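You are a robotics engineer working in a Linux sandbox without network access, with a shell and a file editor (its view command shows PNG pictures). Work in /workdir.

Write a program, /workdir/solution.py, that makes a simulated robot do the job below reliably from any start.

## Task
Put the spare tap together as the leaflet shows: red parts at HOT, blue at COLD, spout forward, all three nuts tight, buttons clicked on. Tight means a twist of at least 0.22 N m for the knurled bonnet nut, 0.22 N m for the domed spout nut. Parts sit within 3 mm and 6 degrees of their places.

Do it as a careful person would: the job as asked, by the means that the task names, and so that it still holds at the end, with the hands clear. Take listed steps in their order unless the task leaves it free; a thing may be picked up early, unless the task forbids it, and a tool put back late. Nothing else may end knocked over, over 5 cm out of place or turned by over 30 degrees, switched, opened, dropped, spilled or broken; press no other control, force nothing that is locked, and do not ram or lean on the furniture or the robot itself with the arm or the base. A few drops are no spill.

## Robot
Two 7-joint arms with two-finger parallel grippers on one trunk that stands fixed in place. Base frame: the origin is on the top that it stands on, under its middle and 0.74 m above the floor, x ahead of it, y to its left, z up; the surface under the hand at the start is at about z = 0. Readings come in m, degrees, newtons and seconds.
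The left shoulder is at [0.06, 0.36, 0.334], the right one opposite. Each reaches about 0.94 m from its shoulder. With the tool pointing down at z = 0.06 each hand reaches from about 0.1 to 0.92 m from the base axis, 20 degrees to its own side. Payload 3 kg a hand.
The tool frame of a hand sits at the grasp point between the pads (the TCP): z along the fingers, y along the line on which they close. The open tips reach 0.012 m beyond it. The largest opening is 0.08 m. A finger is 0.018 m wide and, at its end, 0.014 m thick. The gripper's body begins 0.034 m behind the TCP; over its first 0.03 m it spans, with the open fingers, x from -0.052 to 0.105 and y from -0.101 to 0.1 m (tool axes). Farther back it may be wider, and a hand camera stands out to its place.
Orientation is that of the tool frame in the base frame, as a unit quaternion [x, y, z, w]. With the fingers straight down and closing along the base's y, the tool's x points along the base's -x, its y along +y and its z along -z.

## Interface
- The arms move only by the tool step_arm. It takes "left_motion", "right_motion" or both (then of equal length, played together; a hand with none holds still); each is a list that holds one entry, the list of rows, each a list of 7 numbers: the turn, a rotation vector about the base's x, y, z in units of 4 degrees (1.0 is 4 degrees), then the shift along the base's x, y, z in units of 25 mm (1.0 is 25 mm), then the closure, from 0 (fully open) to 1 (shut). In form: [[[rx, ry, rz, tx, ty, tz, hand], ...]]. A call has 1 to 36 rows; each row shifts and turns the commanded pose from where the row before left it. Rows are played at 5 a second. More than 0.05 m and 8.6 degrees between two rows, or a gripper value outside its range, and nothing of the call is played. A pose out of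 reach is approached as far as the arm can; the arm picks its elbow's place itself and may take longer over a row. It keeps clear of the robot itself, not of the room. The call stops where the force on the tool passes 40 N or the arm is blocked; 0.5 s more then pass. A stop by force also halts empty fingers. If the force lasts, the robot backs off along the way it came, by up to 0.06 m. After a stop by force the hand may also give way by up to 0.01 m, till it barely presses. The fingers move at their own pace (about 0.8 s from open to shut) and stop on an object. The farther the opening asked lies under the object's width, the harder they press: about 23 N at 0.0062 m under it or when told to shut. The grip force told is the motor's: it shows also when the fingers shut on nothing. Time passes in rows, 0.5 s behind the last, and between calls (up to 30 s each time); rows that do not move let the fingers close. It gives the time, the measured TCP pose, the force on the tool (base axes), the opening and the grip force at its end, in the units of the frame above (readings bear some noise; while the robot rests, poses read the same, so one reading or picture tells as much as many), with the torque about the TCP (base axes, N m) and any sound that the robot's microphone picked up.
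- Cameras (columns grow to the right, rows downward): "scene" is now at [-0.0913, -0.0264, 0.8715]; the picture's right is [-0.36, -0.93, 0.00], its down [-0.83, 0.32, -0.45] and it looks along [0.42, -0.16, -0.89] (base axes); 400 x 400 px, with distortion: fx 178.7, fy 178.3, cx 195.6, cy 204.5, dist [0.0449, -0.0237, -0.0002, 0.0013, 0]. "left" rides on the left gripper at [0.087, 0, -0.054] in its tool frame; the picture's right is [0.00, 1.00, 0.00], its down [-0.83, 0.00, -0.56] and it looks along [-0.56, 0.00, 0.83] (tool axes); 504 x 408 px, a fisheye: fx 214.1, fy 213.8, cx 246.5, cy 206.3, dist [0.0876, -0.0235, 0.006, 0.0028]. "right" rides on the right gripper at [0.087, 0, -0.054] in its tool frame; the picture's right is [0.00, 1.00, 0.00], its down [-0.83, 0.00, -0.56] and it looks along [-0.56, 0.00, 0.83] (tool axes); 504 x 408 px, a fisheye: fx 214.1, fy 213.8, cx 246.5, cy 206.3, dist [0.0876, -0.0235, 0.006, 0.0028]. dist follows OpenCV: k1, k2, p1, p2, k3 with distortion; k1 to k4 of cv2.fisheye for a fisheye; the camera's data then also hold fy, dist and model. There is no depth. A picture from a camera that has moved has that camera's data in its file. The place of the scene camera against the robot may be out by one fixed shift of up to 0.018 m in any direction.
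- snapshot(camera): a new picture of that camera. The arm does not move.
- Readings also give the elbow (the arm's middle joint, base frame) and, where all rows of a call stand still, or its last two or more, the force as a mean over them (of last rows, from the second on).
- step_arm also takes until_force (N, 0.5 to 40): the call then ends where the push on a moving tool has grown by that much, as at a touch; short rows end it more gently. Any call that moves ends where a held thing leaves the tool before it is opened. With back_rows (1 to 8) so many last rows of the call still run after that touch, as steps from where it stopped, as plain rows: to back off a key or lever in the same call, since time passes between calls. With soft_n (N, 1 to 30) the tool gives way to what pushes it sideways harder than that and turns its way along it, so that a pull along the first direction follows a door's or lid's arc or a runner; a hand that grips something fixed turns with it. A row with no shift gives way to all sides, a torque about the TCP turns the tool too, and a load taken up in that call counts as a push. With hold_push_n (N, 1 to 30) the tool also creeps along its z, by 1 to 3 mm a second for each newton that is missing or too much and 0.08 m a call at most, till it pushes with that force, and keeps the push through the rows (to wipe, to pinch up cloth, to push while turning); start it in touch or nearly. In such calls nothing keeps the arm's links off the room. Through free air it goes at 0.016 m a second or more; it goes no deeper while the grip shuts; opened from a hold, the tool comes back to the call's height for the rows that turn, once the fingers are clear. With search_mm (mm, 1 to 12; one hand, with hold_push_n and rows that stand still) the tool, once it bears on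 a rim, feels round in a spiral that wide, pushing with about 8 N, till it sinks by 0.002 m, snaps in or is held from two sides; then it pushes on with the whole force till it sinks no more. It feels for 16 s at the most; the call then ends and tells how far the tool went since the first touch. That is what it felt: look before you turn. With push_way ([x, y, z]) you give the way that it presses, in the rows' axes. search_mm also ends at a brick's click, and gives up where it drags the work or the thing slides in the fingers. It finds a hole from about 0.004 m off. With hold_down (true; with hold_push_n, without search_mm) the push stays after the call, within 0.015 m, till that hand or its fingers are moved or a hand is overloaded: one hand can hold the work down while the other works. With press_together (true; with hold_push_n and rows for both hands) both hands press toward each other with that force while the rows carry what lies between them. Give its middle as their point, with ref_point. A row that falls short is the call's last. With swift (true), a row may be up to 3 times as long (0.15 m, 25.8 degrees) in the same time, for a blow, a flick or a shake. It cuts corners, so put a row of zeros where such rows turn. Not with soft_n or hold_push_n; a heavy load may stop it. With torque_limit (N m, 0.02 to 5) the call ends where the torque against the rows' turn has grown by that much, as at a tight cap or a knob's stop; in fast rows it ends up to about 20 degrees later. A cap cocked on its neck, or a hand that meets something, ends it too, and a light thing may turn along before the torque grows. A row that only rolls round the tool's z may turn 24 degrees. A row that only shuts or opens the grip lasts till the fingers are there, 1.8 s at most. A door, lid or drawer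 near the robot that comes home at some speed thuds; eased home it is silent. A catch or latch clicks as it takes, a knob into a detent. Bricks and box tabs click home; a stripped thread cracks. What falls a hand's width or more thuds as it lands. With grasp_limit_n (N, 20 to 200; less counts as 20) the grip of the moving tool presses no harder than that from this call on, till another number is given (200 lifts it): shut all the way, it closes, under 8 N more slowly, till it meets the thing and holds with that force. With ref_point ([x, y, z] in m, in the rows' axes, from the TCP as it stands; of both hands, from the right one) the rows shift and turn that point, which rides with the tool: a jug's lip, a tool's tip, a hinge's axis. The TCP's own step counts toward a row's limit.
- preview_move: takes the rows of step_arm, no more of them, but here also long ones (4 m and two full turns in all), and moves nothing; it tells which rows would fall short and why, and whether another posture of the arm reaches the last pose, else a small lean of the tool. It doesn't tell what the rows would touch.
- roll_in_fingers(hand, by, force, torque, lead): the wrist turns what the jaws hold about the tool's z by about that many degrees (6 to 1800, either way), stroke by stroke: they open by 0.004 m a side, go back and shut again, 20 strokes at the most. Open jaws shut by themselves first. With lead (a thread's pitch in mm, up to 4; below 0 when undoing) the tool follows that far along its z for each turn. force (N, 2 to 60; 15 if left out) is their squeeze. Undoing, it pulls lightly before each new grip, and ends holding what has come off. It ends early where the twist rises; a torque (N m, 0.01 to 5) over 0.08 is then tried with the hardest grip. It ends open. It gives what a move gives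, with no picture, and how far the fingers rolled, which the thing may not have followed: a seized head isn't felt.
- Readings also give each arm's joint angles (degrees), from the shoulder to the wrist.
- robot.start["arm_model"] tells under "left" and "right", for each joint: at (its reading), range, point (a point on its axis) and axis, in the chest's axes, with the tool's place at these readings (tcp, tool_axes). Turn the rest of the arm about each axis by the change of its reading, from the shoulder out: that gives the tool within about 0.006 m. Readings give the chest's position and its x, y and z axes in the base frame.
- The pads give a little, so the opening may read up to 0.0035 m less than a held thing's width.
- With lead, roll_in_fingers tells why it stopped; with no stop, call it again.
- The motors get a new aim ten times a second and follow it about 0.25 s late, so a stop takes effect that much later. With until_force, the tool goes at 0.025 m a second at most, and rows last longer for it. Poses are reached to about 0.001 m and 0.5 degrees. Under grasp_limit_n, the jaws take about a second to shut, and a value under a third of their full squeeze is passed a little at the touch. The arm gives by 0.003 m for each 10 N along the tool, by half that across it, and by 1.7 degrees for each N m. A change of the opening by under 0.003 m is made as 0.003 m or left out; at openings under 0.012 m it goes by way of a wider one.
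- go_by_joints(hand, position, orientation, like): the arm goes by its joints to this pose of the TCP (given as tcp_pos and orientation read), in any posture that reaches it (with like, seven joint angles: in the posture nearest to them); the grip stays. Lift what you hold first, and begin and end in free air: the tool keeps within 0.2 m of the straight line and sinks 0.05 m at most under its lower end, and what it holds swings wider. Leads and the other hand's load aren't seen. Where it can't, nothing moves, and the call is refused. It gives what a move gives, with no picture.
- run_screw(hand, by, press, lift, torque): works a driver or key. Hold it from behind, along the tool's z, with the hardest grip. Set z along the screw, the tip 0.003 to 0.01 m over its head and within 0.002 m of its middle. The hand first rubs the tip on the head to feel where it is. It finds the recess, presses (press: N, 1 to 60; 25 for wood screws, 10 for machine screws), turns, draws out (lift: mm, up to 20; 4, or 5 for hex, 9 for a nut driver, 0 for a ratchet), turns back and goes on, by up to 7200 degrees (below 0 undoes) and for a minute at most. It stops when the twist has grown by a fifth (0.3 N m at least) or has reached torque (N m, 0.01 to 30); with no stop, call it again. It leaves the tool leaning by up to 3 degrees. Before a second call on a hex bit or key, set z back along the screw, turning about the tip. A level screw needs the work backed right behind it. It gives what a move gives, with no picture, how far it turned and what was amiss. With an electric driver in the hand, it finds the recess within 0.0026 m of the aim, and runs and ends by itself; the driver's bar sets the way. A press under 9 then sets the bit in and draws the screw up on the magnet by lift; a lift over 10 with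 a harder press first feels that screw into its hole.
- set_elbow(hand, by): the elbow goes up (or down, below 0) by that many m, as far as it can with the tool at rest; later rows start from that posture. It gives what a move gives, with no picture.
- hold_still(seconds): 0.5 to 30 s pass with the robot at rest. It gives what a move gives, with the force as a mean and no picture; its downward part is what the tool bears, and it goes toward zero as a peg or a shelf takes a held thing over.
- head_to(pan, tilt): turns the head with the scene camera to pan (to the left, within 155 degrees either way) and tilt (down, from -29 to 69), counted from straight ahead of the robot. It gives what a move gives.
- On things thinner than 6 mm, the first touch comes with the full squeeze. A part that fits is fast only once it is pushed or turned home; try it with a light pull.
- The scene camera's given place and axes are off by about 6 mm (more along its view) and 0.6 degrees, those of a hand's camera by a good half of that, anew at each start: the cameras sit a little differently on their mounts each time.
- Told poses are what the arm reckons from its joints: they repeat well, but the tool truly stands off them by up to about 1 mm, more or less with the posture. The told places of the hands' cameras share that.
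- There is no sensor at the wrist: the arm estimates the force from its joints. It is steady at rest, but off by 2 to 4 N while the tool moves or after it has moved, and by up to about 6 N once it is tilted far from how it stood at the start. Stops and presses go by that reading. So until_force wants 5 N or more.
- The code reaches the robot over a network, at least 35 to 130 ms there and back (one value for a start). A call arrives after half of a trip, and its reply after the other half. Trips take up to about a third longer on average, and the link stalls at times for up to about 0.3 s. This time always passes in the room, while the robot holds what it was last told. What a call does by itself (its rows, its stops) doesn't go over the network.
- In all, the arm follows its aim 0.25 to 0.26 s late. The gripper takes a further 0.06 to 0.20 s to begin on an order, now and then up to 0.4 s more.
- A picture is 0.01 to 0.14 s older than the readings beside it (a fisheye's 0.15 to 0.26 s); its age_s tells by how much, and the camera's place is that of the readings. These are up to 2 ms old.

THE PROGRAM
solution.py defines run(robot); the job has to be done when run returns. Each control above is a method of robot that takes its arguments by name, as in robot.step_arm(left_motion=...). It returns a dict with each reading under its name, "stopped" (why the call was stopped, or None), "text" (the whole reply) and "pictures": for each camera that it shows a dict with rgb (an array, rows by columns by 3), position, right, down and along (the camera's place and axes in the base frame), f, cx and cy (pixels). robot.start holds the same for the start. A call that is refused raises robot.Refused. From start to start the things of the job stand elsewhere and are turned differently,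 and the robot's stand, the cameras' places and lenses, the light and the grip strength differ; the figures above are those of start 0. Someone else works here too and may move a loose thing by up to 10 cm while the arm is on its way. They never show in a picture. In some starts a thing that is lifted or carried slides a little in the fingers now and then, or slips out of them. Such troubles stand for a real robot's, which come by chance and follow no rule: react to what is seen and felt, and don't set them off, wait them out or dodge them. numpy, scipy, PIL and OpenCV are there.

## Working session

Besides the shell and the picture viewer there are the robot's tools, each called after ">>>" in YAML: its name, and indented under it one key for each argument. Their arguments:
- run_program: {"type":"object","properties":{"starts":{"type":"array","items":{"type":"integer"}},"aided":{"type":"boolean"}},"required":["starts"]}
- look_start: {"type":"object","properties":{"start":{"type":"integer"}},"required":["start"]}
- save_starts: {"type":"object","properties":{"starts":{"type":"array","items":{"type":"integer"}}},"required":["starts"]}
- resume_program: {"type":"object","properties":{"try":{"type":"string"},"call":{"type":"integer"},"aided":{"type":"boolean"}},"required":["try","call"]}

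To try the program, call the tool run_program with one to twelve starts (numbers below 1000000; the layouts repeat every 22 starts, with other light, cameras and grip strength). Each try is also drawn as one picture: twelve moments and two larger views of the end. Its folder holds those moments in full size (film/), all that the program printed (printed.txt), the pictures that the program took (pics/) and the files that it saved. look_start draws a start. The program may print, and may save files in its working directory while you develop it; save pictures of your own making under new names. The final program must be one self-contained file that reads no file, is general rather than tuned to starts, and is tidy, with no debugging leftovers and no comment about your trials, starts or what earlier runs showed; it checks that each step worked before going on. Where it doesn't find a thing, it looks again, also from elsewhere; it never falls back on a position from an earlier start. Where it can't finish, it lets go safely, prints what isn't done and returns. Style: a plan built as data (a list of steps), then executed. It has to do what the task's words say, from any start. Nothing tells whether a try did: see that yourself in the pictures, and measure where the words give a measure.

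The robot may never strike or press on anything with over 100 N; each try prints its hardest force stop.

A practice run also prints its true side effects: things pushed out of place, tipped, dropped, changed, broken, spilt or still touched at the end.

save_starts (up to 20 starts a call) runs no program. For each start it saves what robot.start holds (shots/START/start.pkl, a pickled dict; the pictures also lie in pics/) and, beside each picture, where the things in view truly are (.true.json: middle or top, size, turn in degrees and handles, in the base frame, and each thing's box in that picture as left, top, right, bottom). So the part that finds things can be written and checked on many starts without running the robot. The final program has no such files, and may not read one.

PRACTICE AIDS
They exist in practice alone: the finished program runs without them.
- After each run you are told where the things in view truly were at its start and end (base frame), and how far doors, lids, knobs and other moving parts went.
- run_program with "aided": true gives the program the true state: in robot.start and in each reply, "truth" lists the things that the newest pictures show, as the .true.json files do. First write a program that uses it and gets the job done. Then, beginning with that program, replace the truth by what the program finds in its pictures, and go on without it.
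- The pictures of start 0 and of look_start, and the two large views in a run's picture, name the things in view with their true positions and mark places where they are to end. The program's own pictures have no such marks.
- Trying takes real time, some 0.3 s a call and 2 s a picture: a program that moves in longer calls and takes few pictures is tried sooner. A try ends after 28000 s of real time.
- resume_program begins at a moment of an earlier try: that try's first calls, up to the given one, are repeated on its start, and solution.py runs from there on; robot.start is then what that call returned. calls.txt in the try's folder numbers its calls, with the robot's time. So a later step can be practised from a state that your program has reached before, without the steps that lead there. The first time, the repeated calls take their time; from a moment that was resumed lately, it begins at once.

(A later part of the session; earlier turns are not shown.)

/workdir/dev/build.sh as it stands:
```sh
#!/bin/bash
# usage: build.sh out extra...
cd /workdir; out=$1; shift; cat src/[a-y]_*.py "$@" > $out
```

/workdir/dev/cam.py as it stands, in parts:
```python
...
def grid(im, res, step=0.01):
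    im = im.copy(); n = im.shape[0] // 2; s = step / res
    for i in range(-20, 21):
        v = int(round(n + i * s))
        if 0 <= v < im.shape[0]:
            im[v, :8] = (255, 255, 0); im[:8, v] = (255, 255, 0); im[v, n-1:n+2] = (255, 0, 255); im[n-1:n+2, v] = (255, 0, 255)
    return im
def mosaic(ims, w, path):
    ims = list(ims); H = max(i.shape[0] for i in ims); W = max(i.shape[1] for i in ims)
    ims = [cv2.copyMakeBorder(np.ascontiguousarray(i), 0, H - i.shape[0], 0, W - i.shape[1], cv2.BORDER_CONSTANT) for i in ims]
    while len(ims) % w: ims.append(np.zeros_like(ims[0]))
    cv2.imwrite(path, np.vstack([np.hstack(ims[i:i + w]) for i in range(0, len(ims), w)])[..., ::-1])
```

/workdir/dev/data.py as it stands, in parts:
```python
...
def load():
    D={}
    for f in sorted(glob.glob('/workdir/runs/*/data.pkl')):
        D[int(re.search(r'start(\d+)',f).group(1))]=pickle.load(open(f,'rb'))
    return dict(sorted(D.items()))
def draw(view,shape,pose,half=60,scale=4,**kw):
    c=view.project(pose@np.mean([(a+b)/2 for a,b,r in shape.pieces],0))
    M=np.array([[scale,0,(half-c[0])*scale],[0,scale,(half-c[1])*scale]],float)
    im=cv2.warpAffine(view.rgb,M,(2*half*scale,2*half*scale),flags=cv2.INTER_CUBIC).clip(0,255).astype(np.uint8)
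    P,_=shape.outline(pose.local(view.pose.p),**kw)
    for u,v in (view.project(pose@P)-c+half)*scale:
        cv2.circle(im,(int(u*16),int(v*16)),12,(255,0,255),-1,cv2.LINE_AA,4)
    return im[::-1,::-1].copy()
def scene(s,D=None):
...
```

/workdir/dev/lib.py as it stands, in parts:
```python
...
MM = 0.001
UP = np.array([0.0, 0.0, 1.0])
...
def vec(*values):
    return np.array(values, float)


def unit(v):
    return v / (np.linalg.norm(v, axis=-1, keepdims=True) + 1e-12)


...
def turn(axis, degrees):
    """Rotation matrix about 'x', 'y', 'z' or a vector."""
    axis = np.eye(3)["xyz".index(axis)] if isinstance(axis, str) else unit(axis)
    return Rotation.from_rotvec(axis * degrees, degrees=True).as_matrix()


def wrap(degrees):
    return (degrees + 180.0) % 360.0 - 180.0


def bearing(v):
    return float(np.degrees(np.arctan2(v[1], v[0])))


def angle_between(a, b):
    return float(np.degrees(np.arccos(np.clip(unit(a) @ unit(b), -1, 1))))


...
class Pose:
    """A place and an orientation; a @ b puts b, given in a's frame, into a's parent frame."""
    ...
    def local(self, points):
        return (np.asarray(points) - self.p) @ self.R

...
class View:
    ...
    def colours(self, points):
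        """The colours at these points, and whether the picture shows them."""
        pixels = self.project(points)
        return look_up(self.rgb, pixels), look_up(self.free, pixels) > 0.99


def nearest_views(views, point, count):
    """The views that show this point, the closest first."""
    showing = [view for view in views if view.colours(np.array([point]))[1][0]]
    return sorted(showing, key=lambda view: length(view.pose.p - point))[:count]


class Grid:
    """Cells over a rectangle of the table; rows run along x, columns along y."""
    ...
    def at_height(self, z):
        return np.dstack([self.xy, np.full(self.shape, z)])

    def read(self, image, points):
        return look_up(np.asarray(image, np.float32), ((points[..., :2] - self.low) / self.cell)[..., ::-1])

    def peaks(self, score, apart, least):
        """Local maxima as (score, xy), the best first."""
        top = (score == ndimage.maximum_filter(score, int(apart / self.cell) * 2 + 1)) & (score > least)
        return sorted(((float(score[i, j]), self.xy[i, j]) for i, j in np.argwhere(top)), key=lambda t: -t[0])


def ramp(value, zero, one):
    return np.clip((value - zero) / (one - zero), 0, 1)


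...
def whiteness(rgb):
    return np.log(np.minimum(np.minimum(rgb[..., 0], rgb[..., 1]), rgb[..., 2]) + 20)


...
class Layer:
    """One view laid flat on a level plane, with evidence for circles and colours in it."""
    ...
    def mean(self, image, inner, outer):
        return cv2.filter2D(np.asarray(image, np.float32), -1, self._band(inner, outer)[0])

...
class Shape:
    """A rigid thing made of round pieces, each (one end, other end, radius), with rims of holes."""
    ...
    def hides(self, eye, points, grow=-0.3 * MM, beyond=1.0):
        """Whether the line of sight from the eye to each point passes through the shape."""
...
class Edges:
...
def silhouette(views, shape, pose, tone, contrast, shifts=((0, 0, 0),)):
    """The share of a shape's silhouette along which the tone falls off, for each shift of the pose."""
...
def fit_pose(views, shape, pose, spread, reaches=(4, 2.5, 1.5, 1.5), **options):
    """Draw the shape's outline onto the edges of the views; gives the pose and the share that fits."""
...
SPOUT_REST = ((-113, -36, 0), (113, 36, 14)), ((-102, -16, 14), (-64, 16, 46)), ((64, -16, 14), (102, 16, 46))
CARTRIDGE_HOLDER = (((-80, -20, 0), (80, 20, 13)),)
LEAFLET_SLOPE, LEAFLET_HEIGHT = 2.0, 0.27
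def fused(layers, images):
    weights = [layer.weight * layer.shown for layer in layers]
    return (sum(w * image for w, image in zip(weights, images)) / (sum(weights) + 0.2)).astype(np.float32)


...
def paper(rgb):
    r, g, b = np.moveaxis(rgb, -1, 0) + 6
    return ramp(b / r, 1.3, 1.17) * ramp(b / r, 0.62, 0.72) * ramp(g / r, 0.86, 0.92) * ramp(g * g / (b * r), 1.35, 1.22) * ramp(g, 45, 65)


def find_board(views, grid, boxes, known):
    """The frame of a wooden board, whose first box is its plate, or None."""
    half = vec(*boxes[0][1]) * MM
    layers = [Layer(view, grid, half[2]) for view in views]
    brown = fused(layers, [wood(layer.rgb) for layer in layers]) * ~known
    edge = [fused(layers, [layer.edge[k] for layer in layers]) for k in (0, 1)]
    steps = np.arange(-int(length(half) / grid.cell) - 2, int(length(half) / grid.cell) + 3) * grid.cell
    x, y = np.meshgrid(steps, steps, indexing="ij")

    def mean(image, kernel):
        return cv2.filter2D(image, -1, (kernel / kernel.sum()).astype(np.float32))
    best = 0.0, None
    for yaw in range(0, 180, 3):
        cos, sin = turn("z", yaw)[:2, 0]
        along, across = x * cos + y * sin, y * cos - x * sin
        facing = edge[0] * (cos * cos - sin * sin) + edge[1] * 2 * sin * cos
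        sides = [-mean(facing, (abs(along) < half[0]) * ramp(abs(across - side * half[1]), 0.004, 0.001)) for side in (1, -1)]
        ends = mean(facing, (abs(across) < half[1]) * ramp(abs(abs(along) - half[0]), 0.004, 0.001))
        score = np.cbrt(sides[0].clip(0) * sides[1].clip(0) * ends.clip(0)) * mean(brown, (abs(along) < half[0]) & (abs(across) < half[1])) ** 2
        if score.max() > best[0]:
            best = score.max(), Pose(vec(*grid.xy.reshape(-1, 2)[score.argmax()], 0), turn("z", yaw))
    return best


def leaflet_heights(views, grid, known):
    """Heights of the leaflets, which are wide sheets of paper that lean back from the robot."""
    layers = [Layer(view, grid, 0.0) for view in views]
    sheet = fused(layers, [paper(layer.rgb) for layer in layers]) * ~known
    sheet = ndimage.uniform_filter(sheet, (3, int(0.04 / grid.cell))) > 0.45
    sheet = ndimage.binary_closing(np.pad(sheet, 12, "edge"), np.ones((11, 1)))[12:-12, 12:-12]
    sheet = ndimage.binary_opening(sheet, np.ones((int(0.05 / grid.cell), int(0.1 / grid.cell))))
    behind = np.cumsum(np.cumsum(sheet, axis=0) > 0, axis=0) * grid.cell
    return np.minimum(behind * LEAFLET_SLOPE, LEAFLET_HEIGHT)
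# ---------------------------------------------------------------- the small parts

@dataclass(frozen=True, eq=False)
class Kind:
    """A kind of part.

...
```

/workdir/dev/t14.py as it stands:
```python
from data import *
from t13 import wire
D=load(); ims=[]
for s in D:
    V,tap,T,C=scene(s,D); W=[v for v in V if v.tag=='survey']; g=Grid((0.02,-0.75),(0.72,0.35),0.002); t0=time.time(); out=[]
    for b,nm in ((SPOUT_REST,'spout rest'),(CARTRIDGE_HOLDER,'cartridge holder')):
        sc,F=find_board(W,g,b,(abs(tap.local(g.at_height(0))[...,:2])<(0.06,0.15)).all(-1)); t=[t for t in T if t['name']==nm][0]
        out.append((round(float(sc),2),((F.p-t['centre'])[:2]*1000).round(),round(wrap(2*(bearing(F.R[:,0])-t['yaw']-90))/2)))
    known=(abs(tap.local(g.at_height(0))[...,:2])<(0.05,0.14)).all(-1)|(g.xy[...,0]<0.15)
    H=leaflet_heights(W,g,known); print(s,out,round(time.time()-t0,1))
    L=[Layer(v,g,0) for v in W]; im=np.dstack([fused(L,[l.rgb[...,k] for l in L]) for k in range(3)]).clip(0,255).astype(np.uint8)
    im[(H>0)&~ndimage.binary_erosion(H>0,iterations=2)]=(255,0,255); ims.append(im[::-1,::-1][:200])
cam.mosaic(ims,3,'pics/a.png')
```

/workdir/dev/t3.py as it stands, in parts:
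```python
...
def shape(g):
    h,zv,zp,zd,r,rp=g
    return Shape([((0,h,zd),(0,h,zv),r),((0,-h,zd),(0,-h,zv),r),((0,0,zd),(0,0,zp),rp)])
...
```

View /workdir/pics/a.png

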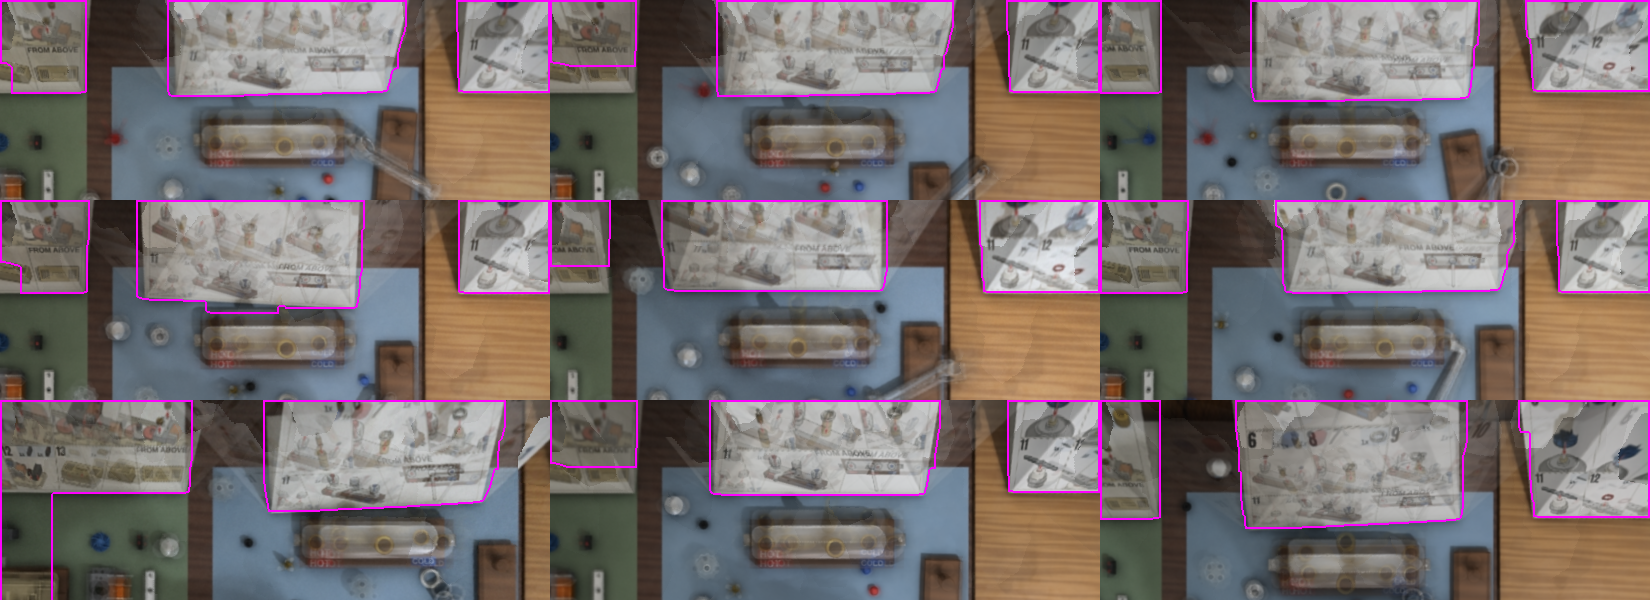

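```bash
cd /workdir && python3 - <<'E'
p='src/c_tz_room.py'; s=open(p).read()
a=s.index("    return ramp(b / r, 1.3, 1.17)"); b=s.index('\n',a)
s=s[:a]+"    return ramp(b / r, 1.3, 1.17) * ramp(g / r, 0.84, 0.9) * ramp(g / r, 1.17, 1.1)"+s[b:]
s=s.replace("int(0.04 / grid.cell))) > 0.45","int(0.04 / grid.cell))) > 0.68").replace("np.ones((11, 1))","np.ones((5, 1))")
s=s.replace("score = np.cbrt(sides[0].clip(0) * sides[1].clip(0) * ends.clip(0)) * mean(brown, (abs(along) < half[0]) & (abs(across) < half[1])) ** 2",
"plate = (abs(along) < half[0]) & (abs(across) < half[1])\n        round_it = (abs(along) < half[0] + 0.01) & (abs(across) < half[1] + 0.01) & ~plate\n        score = np.cbrt(np.prod(np.clip([*sides, ends], 0, 1), axis=0)) * mean(brown, plate) ** 2 * (1.2 - mean(brown, round_it))")
open(p,'w').write(s)
p='dev/t14.py'; s=open(p).read()
s=s.replace("(g.xy[...,0]<0.15)","(g.xy[...,0]<tap.p[0]+0.05)")
open(p,'w').write(s)
E
cat > src/e_spout.py <<'E'
# ---------------------------------------------------------------- finding the spout

def spout_shape(thinner):
    return Shape([((0, 0, 0), (0, 0, 30.5), 18.8), ((16, 0, 15), (156, 0, 60), 8 - thinner),
                  ((156, 0, 60), (163, 0, 55.3), 8 - thinner), ((163, 0, 55.3), (166.4, 0, 44.7), 8 - thinner),
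                  ((166.4, 0, 44.7), (168.4, 0, 31), 9.5 - thinner)], [((0, 0, 0), 13.3), ((0, 0, 30.5), 13.3)])


SPOUT = spout_shape(0)
TUBE_ROOT, TUBE_END = SPOUT.pieces[1][:2]
TUBE_WAY = unit(TUBE_END - TUBE_ROOT)


def stripes(views, grid, known, count):
    """Pale stripes as wide as the spout's tube, each as (middle, direction)."""
    best, headings = np.zeros(grid.shape), np.zeros(grid.shape)
    steps = np.arange(-0.056, 0.057, grid.cell)
    x, y = np.meshgrid(steps, steps, indexing="ij")
    for z in (0.015, 0.03, 0.045, 0.06):
        layers = [Layer(view, grid, z) for view in views]
        tone = fused(layers, [whiteness(layer.rgb) - 4 for layer in layers])
        for heading in np.radians(np.arange(0, 180, 6)):
            along, across = x * np.cos(heading) + y * np.sin(heading), y * np.cos(heading) - x * np.sin(heading)

            def band(start, offset, half):
                kernel = (np.abs(along - start - 0.025) <= 0.025) * ramp(np.abs(across - offset), half + MM, half - MM)
                return cv2.filter2D(tone, -1, (kernel / kernel.sum()).astype(np.float32))
            score = np.min([band(start, 0, 0.005) - np.maximum(band(start, -0.013, 0.003), band(start, 0.013, 0.003))
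                            for start in (-0.05, 0.0)], axis=0)
            headings, best = np.where(score > best, heading, headings), np.maximum(score, best)
    for _, xy in grid.peaks(best * ~known, 0.04, 0.05)[:count]:
        heading = headings[tuple(np.round((xy - grid.low) / grid.cell).astype(int))]
        yield vec(*xy, 0), vec(np.cos(heading), np.sin(heading), 0)


def tube_in_space(views, middle, way):
    """Two points on the axis of the tube whose stripe was seen here."""
    stations, aside, heights = np.linspace(-0.04, 0.04, 9), np.arange(-0.018, 0.019, 1.5 * MM), np.arange(0.006, 0.08, 3 * MM)
    s, l, z = np.meshgrid(stations, aside, heights, indexing="ij")
    points = middle + s[..., None] * way + l[..., None] * np.cross(UP, way) + z[..., None] * UP
    score = np.zeros(s.shape)
    for view in views:
        normal = unit(np.cross(way, points - view.pose.p))
        rgb, shown = view.colours(points + np.multiply.outer(vec(-10, 10, -5.5, -2, 2, 5.5) * MM, normal))
        tone = whiteness(rgb)
        score += shown.all(0) * np.clip(tone[2:].mean(0) - tone[:2].mean(0), -0.2, 0.8)
    l0, z0, l1, z1 = np.indices(s.shape[1:] * 2).reshape(4, -1)
    total = sum(score[k, np.rint(l0 + (l1 - l0) * f).astype(int), np.rint(z0 + (z1 - z0) * f).astype(int)]
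                for k, f in enumerate(np.linspace(0, 1, len(stations))))
    k = int(total.argmax())
    return points[0, l0[k], z0[k]], points[-1, l1[k], z1[k]]


def gleam(views, pose, shifts=((0, 0, 0),)):
    """How well the spout's skin is pale wherever it mirrors the ceiling, for each shift of the pose."""
    groups = np.minimum(SPOUT.owner, 2)
    total, count = np.zeros((3, len(shifts))), np.full((3, len(shifts)), 1.0)
    for view in views:
        eye = pose.local(view.pose.p)
        sight = unit(eye - SPOUT.skin)
        facing = (sight * SPOUT.normals).sum(1)
        mirrored = (2 * facing[:, None] * SPOUT.normals - sight) @ pose.R[2]
        bright = np.flatnonzero((facing > 0.3) & (mirrored > 0.1))
        bright = bright[~SPOUT.hides(eye, SPOUT.skin[bright])]
        rgb, shown = view.colours(pose @ SPOUT.skin[bright] + np.asarray(shifts)[:, None])
        weights = (groups[bright] == np.arange(3)[:, None]) * facing[bright]
        total += weights @ (shown * paper(rgb) * ramp(rgb[..., 1], 60, 100)).T
        count += weights @ shown.T
    return (total / count).mean(0)


def fit_spout(views, pose, reaches=(4, 2.5, 1.5, 1.5)):
    """The pose drawn onto the edges, and how well it then fits."""
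    pose, share = fit_pose(views, SPOUT, pose, [0.005] * 3 + [0.15] * 3, reaches)
    return pose, share, float(gleam(views, pose)[0])


def find_spout(views, grid, known):
    """The spout's pose in any attitude and the share of its outline that fits."""
    found = []
    for middle, way in stripes(views, grid, known, 2):
        near = nearest_views(views, middle + 0.03 * UP, 5)
        if len(near) < 2:
            continue
        a, b = tube_in_space(near, middle, way)
        guesses = []
        for axis, roll in itertools.product((unit(b - a), unit(a - b)), range(0, 360, 15)):
            R = turn(axis, roll) @ Rotation.align_vectors([axis, UP], [TUBE_WAY, UP], [1e4, 1])[0].as_matrix()
            pose = Pose((a + b) / 2 - R @ (TUBE_ROOT + TUBE_END) / 2, R)
            shifts = np.outer(np.arange(-0.04, 0.041, 2 * MM), axis)
            scores = gleam(near, pose, shifts) * (silhouette(near, SPOUT, pose, whiteness, 0.25, shifts) + 0.3)
            guesses.append((scores.max(), pose + shifts[scores.argmax()]))
        guesses.sort(key=lambda guess: -guess[0])
        found += [fit_spout(near, pose) + (g,) for g, pose in guesses[:6]]
    return sorted(found, key=lambda fit: -fit[1] * fit[2])
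E
dev/build.sh dev/lib.py; python3 dev/t14.py; cat > dev/t7.py <<'E'
from data import *
D=load(); ims=[]; out={}
for s in D:
    V,tap,T,C=scene(s,D); t=[t for t in T if t['name']=='swivel spout'][0]
    g=Grid((0.02,-0.75),(0.72,0.35),0.002); W=[v for v in V if v.tag=='survey']
    known=(abs(tap.local(g.at_height(0))[...,:2])<(0.05,0.14)).all(-1); known|=leaflet_heights(W,g,g.xy[...,0]<tap.p[0]+0.05)>0
    t0=time.time(); F=find_spout(W,g,known); dt=time.time()-t0; P=F[0][0]
    W=[v for v in V if v.tag=='spout']; P2,sh2,gl=fit_spout(W,P)
    f=lambda P:f"{(P@vec(0.08,0,0.036)-t['centre'])*1000} yaw {wrap(bearing(P.R[:,0])-90-t['yaw']+180):.1f} tilt {angle_between(P.R[:,2],UP)-t['tilt']:.1f}"
    print(s,f"{dt:.1f}s",f(P),'|',f"{sh2:.2f} {gl:.2f}",f(P2)); out[s]=(P2.p,P2.R)
    print('    ',' '.join(f"{a*100:.0f}/{b*100:.0f}/{c*100:.0f}:{np.degrees(Rotation.from_matrix(Q.R@P2.R.T).magnitude()):.0f}" for Q,a,b,c in F))
    ims.append(draw(W[0],SPOUT,P2,130,2,creases=True,spacing=3*MM))
cam.mosaic(ims,3,'pics/b.png'); pickle.dump(out,open('dev/spouts.pkl','wb'))
E
python3 dev/t7.py
```

```text
1 [(0.35, array([-2.,  0.]), -2), (0.71, array([-0.,  0.]), -90)] 7.3
3 [(0.31, array([-1.,  0.]), -1), (0.7, array([-0.,  0.]), -90)] 6.8
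4 [(0.44, array([-0., -1.]), 0), (0.69, array([-0.,  0.]), -90)] 6.7
7 [(0.42, array([-3., -2.]), 0), (0.65, array([-0., -2.]), -90)] 6.6
8 [(0.41, array([-1., -1.]), 0), (0.68, array([-0.,  0.]), -90)] 6.4
10 [(0.56, array([-1.,  0.]), -1), (0.63, array([-0.,  0.]), -90)] 6.2
11 [(0.42, array([-1.,  0.]), -1), (0.61, array([-0.,  0.]), -90)] 6.1
13 [(0.33, array([-0.,  0.]), -1), (0.68, array([-0.,  0.]), -90)] 6.7
17 [(0.43, array([-1.,  1.]), 0), (0.64, array([-0.,  0.]), -90)] 6.7
1 13.4s [ 0.39 -0.75 -0.33] yaw -14.7 tilt 0.4 | 0.29 0.99 [ 0.5   0.23 -1.11] yaw -14.7 tilt 2.7
     30/99/98:3 28/100/92:0 28/99/107:1 21/87/77:23 17/95/61:156 16/96/59:143 16/96/61:164 16/96/59:136 16/94/61:166 16/94/61:154 18/83/77:29 18/80/69:46
3 13.0s [0.07 0.64 0.01] yaw 1.9 tilt -0.9 | 0.31 0.82 [ 0.01  0.88 -0.31] yaw 1.7 tilt -0.7
     39/78/81:0 39/78/66:1 19/97/68:172 17/97/66:179 17/95/61:164 25/63/54:16 25/61/50:179 15/98/64:164 16/92/61:49 22/63/53:20 14/96/60:108 20/65/55:35
4 13.4s [ 0.75 -0.92 -0.84] yaw 0.4 tilt 1.1 | 0.34 0.91 [ 0.27 -0.68 -1.64] yaw 0.7 tilt 0.4
     35/93/83:1 33/91/71:1 25/91/63:4 17/97/64:172 18/94/63:132 18/93/64:136 17/98/64:166 17/93/62:157 16/98/62:179 21/69/53:26 20/66/59:168 18/63/56:179
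7 13.6s [-0.98 -0.95  0.7 ] yaw 0.1 tilt -0.5 | 0.36 0.85 [-0.77 -0.5  -0.02] yaw -0.4 tilt 0.2
     34/88/68:2 30/86/62:5 20/96/64:170 19/97/60:179 19/93/60:150 19/94/59:123 18/96/63:161 18/95/58:140 23/74/58:7 21/63/47:28 21/61/47:176 18/60/50:32
8 13.1s [-0.46 -0.34 -0.06] yaw -14.9 tilt 2.5 | 0.27 0.99 [ 0.05 -0.57 -0.01] yaw -15.4 tilt 4.7
     30/97/106:3 30/97/87:5 28/95/90:3 22/83/73:21 17/97/68:172 21/77/63:39 22/73/66:33 17/96/63:169 16/97/67:175 16/95/61:163 16/97/63:180 16/90/58:151
10 12.9s [-1.4   0.93  0.08] yaw 179.4 tilt 0.6 | 0.30 0.99 [-0.75  1.01 -0.19] yaw 179.4 tilt 0.7
     35/99/101:1 34/99/99:2 30/97/88:9 30/91/91:18 27/86/80:31 28/82/75:75 21/90/62:109 19/97/61:84 19/92/64:92 18/94/60:70 17/97/60:167 17/93/60:64
11 11.0s [-2.62  1.23  0.83] yaw -179.2 tilt -1.4 | 0.36 0.98 [-1.54  1.04 -1.31] yaw -179.7 tilt -0.8
     43/97/85:2 41/97/69:0 34/92/76:10 22/77/62:176 23/71/65:179 21/75/57:179
13 13.4s [ 0.78  0.37 -1.27] yaw 0.1 tilt -0.3 | 0.37 0.90 [ 0.87  0.53 -1.97] yaw -0.2 tilt 0.0
     39/84/71:1 33/82/52:4 21/97/62:174 20/95/64:139 19/94/63:129 18/99/66:166 19/97/68:154 23/72/54:5 18/91/61:171 18/62/47:24 19/55/43:177 18/51/43:177
17 13.6s [-0.67  0.17 -0.87] yaw -1.3 tilt 0.1 | 0.37 0.88 [-0.28  0.14 -0.65] yaw -1.1 tilt -0.8
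     43/87/67:1 42/87/77:1 26/66/48:16 25/67/50:13 24/57/51:165 24/56/48:165 13/23/9:126 14/20/10:166 14/16/8:130 14/14/7:70 13/15/8:155 12/12/6:136
```

View /workdir/pics/a.png

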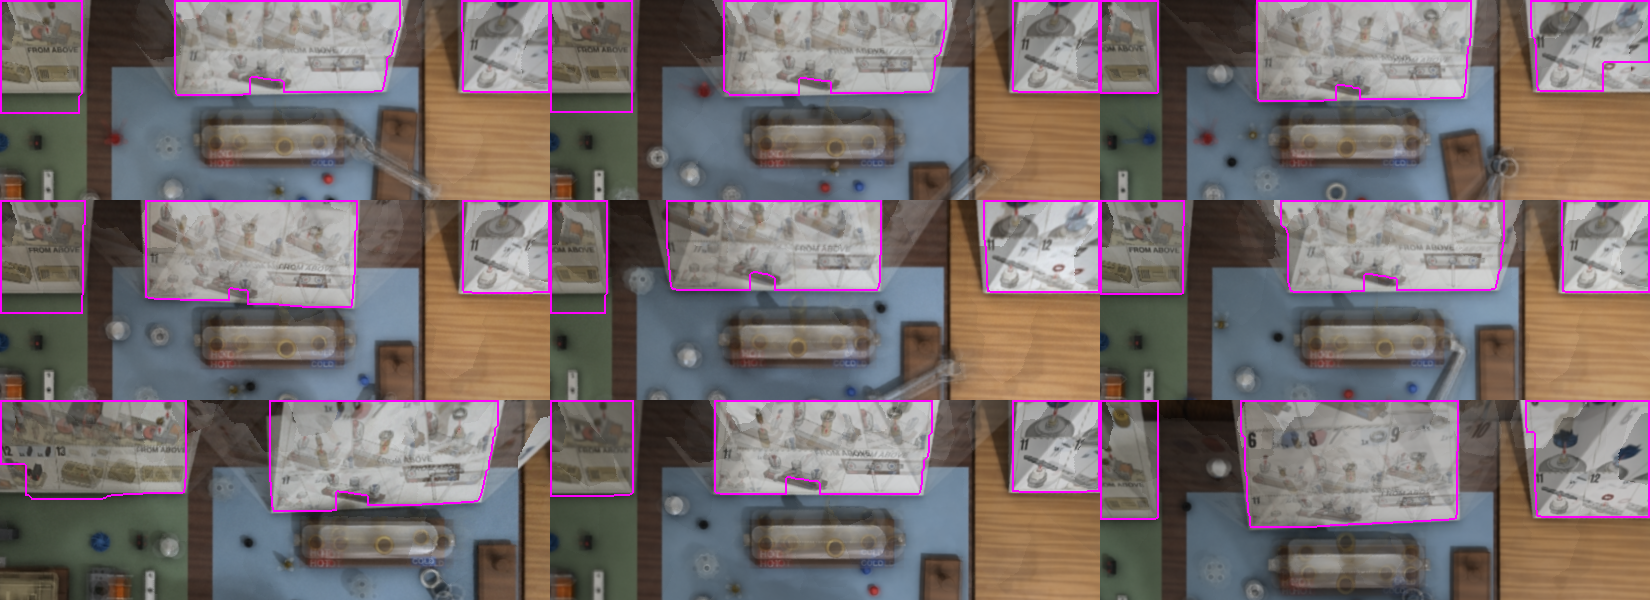

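```bash
cd /workdir && python3 - <<'E'
p='src/c_tz_room.py'; s=open(p).read()
a=s.index("def leaflet_heights")
s=s[:a]+'''def leaflet_heights(views, grid, known):
    """Heights of the leaflets: sheets that lean back from a straight white edge on the table."""
    def cells(span):
        return round(span / grid.cell)
    layers = [Layer(view, grid, 0.0) for view in views]
    tone = fused(layers, [whiteness(layer.rgb) - 4 for layer in layers])
    rise = np.roll(tone, -cells(0.004), 0) - np.roll(tone, cells(0.004), 0)
    edge = ndimage.binary_opening(ndimage.maximum_filter(rise, (3, 1)) > 0.18, np.ones((1, cells(0.05))))
    sheet = ndimage.uniform_filter(fused(layers, [paper(layer.rgb) for layer in layers]), (cells(0.1), cells(0.02)))
    foot = edge & (np.roll(sheet, -cells(0.05), 0) > 0.45) & ~known
    foot = ndimage.binary_dilation(foot, np.ones((1, cells(0.02))))
    behind = np.cumsum(np.cumsum(foot, axis=0) > 0, axis=0) * grid.cell
    return np.minimum(behind * LEAFLET_SLOPE, LEAFLET_HEIGHT)
'''
open(p,'w').write(s)
p='dev/t14.py'; s=open(p).read()
s=s.replace("for b,nm in ((SPOUT_REST,'spout rest'),(CARTRIDGE_HOLDER,'cartridge holder')):","for b,nm in ():").replace("(0.72,0.35)","(0.76,0.35)")
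open(p,'w').write(s)
E
dev/build.sh dev/lib.py; python3 dev/t14.py >/dev/null
```

```text
(no output)
```

View /workdir/pics/a.png

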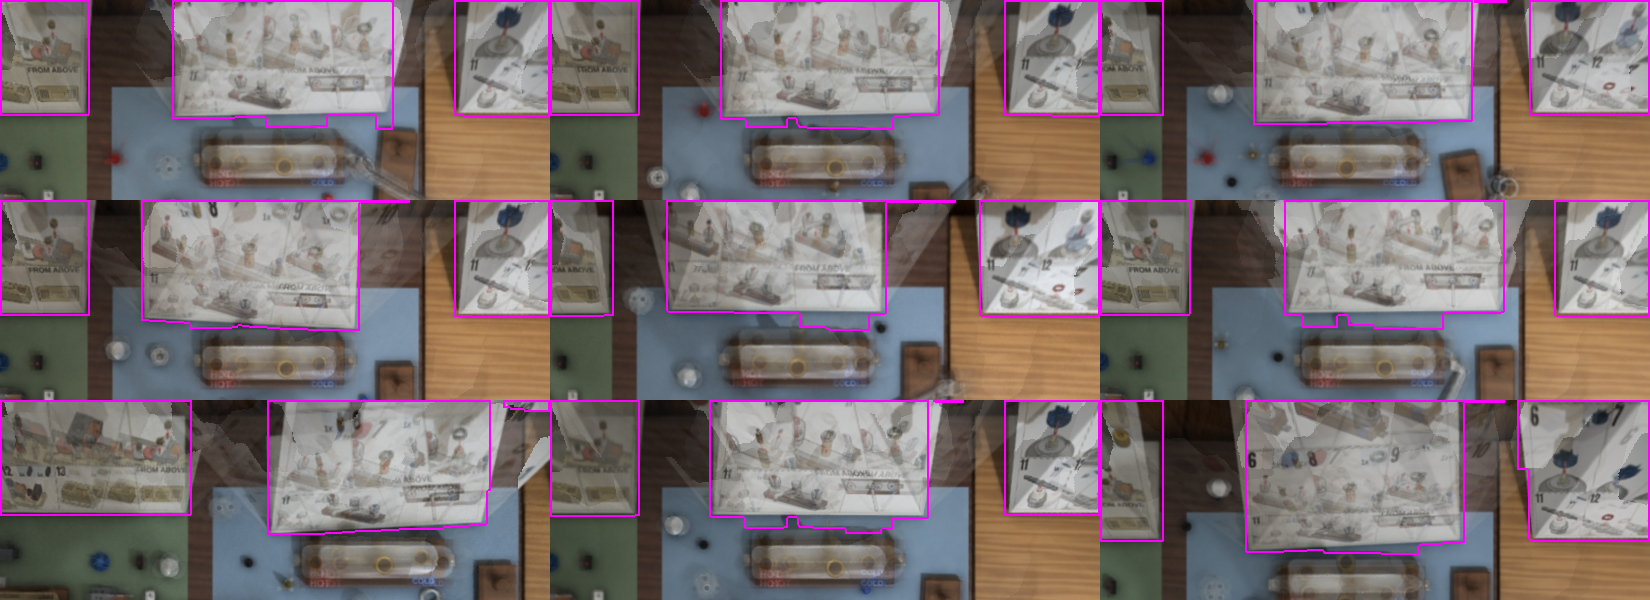

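```bash
cd /workdir && python3 - <<'E'
p='src/c_tz_room.py'; s=open(p).read()
a=s.index("    tone = fused(layers, [whiteness(layer.rgb) - 4 for layer in layers])\n    rise"); b=s.index("    foot = ndimage.binary_dilation")
s=s[:a]+'''    tone = fused(layers, [whiteness(layer.rgb) - 4 for layer in layers])
    white = fused(layers, [paper(layer.rgb) for layer in layers])
    rise = np.roll(tone, -cells(0.004), 0) - np.roll(tone, cells(0.004), 0)
    edge = (rise > 0.18) & (np.roll(white, -cells(0.004), 0) > 0.75)
    edge = ndimage.binary_opening(ndimage.maximum_filter(edge, (3, 1)), np.ones((1, cells(0.05))))
    sheet = ndimage.uniform_filter(white, (cells(0.1), cells(0.02)))
    foot = edge & (np.roll(sheet, -cells(0.05), 0) > 0.45) & ~known
'''+s[b:]
open(p,'w').write(s)
E
dev/build.sh dev/lib.py; python3 dev/t14.py >/dev/null; git add -A >/dev/null; git commit -qm "perception" 
```

```text
bash: git: command not found
bash: git: command not found
```

View /workdir/pics/a.png

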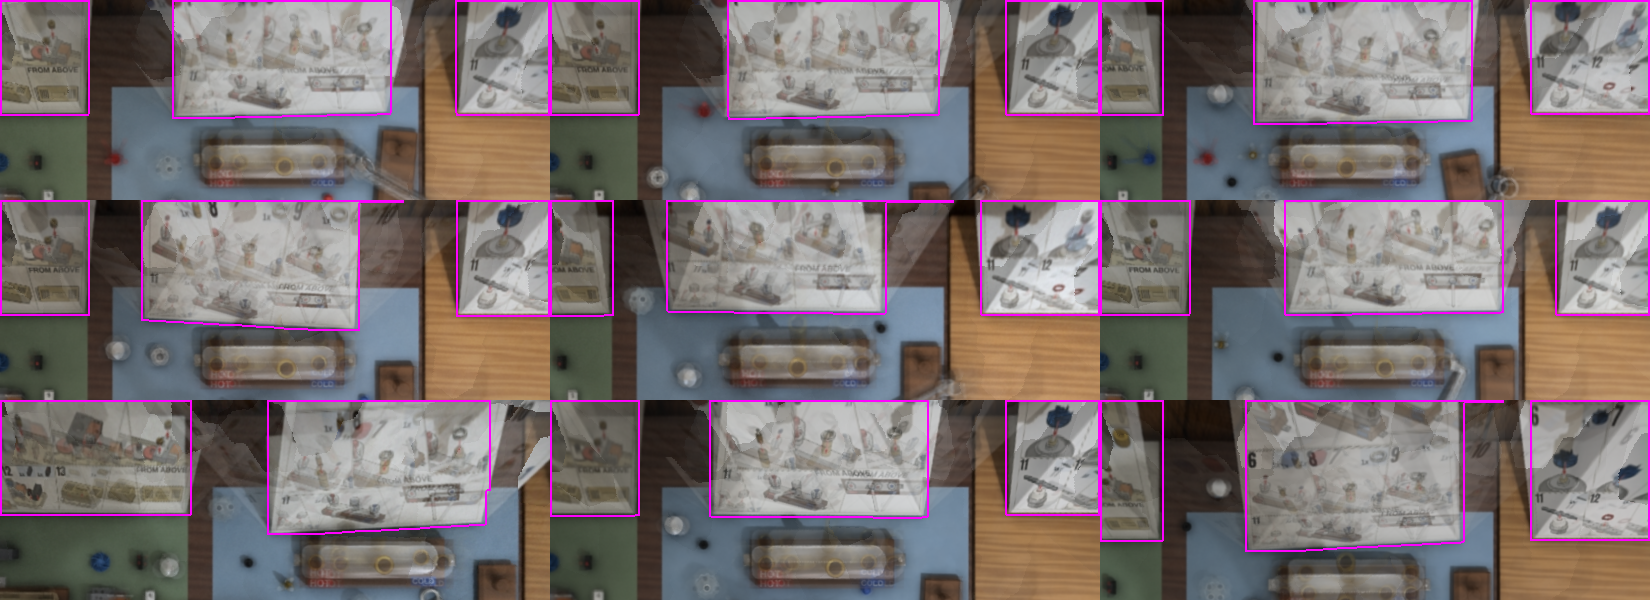

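```bash
cd /workdir && rm -f .gitignore
grep -n -i "fall short\|preview" -r runs/*/printed.txt | cut -c1-400 | head -8; grep -h -i "stopped\|torque" runs/01[6-9]_start1/printed.txt | cut -c1-260 | awk 'NR%9==0' | head -14; cat dev/x1.py; python3 - <<'E'
import pickle
for s in range(20):
    d=pickle.load(open(f'/workdir/shots/{s}/start.pkl','rb')); print(s,d['left_tcp_pos'],d['right_tcp_pos'],d['chest position'], d['right_orientation'])
E
```

```text
runs/006_start1/printed.txt:9:{'stopped': None, 'text': 'right hand would fall short: row 1 (row 1: joint 4 at its end (1 is at the shoulder); short by 0.16 m and 0.0 degrees; no clear posture reaches the last pose from here; it does with the tool turned by [-21.0, 21.0, 0.0] degrees about the base axes)', 'right hand would fall short': 'row 1 (row 1: joint 4 at its end (1 is at the shoulder); sho
{'torque_limit': 0.25} 44.6 Tz -0.21 op 33.0 z 73.9 [(180.0, 0.06)] stopped in row 8 (right hand): the torque grew by the amount []
{'torque_limit': 0.6} -52.5 Tz 0.11 op 33.0 z 73.5 [(110.0, 0.06)]  []
20 {'torque_limit': 0.35} turned 3 Tz 0.01 F [ 0.8 -0.3 -0.2] op 33.0 p [ 440.1 -302.5   73.5] [(91.0, 0.06)] stopped in row 3 (right hand): []
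ins t=777.0 [ 439.4 -201.   116.4] F [-0.8 -0.6 -0.2] T [-0.04  0.06 -0.06] op 7.0 stopped in row 2 (right hand): the force on the tool passed its limit at 40 N (the readings are from after the stop); the commanded pose is now the measured one 
def run(robot):
    x,R,tap=resumed(robot)
    x.pick('ring',(0.255,-0.283),0.001,0.052,'ring')
    p=tap@PORTS['post']
    x.over(x.G(p+UP*0.012,50,*x.g)); x.snap('rover',show='ring'); x.log('over')
    x.down(0.027,0.003,'ins'); x.snap('rin',show='ring')
    R.set_opening(0.05); x.log('open',text=True); x.up(0.17); x.snap('rdone',show='ring')
0 [0.5804, 0.0116, 0.3355] [0.4432, -0.3901, 0.308] [0.0, 0.0, 0.3339] [0.0, 1.0, 0.0, 0.0]
1 [0.5851, -0.0198, 0.2932] [0.4293, -0.5169, 0.339] [-0.0001, -0.0001, 0.3339] [-0.001, 1.0, 0.0, 0.0]
2 [0.6711, 0.0439, 0.2867] [0.4683, -0.4794, 0.39] [0.0001, 0.0, 0.3339] [0.0, 1.0, 0.0, 0.0]
3 [0.6087, 0.0051, 0.3107] [0.3187, -0.4685, 0.3851] [0.0001, 0.0001, 0.3339] [0.0, 1.0, 0.001, 0.0]
4 [0.5731, 0.1782, 0.3087] [0.46, -0.3232, 0.3052] [-0.0001, 0.0, 0.334] [0.0, 1.0, -0.001, 0.001]
5 [0.645, 0.2444, 0.304] [0.5583, -0.2649, 0.3446] [0.0002, 0.0, 0.334] [0.0, 1.0, 0.0, 0.0]
6 [0.6523, 0.0692, 0.2841] [0.4208, -0.4462, 0.3404] [0.0002, -0.0003, 0.334] [-0.001, 1.0, -0.001, 0.001]
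7 [0.5343, 0.0592, 0.36] [0.4441, -0.3809, 0.3426] [0.0, -0.0, 0.334] [0.001, 1.0, -0.003, -0.004]
8 [0.6479, -0.0196, 0.2835] [0.3759, -0.4138, 0.3724] [-0.0001, 0.0001, 0.3339] [0.001, 1.0, 0.001, -0.001]
9 [0.537, -0.0033, 0.3485] [0.3861, -0.4725, 0.3625] [0.0, 0.0001, 0.3341] [-0.001, 1.0, 0.0, 0.0]
10 [0.5548, 0.0827, 0.3305] [0.4066, -0.3406, 0.359] [0.0002, -0.0, 0.334] [0.0, 1.0, 0.0, 0.0]
11 [0.5581, -0.0449, 0.3082] [0.4046, -0.4224, 0.2855] [0.0001, -0.0, 0.334] [-0.003, 1.0, 0.001, -0.001]
12 [0.613, 0.0982, 0.2983] [0.5099, -0.2778, 0.3317] [-0.0, 0.0001, 0.334] [-0.001, 1.0, 0.0, 0.0]
13 [0.6016, 0.0082, 0.3194] [0.4656, -0.4843, 0.294] [0.0001, -0.0001, 0.3338] [0.0, 1.0, 0.001, 0.0]
14 [0.4769, -0.0927, 0.3644] [0.3799, -0.551, 0.3677] [-0.0001, -0.0, 0.3339] [0.002, 1.0, 0.0, 0.0]
15 [0.5198, 0.2081, 0.2835] [0.6299, -0.293, 0.3292] [0.0, -0.0, 0.3339] [-0.001, 1.0, -0.001, -0.001]
16 [0.5456, 0.2367, 0.3881] [0.6044, -0.2525, 0.3827] [0.0, -0.0001, 0.334] [-0.001, 1.0, 0.0, 0.0]
17 [0.5724, 0.2354, 0.3868] [0.4785, -0.2292, 0.3804] [0.0, -0.0, 0.334] [0.001, 1.0, 0.001, 0.0]
18 [0.5522, -0.0925, 0.3168] [0.4479, -0.5359, 0.3399] [0.0001, -0.0001, 0.3341] [0.0, 1.0, 0.0, 0.0]
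19 [0.5572, -0.0527, 0.3232] [0.4491, -0.5292, 0.3926] [0.0001, 0.0, 0.3339] [0.0, 1.0, 0.0, -0.001]
```

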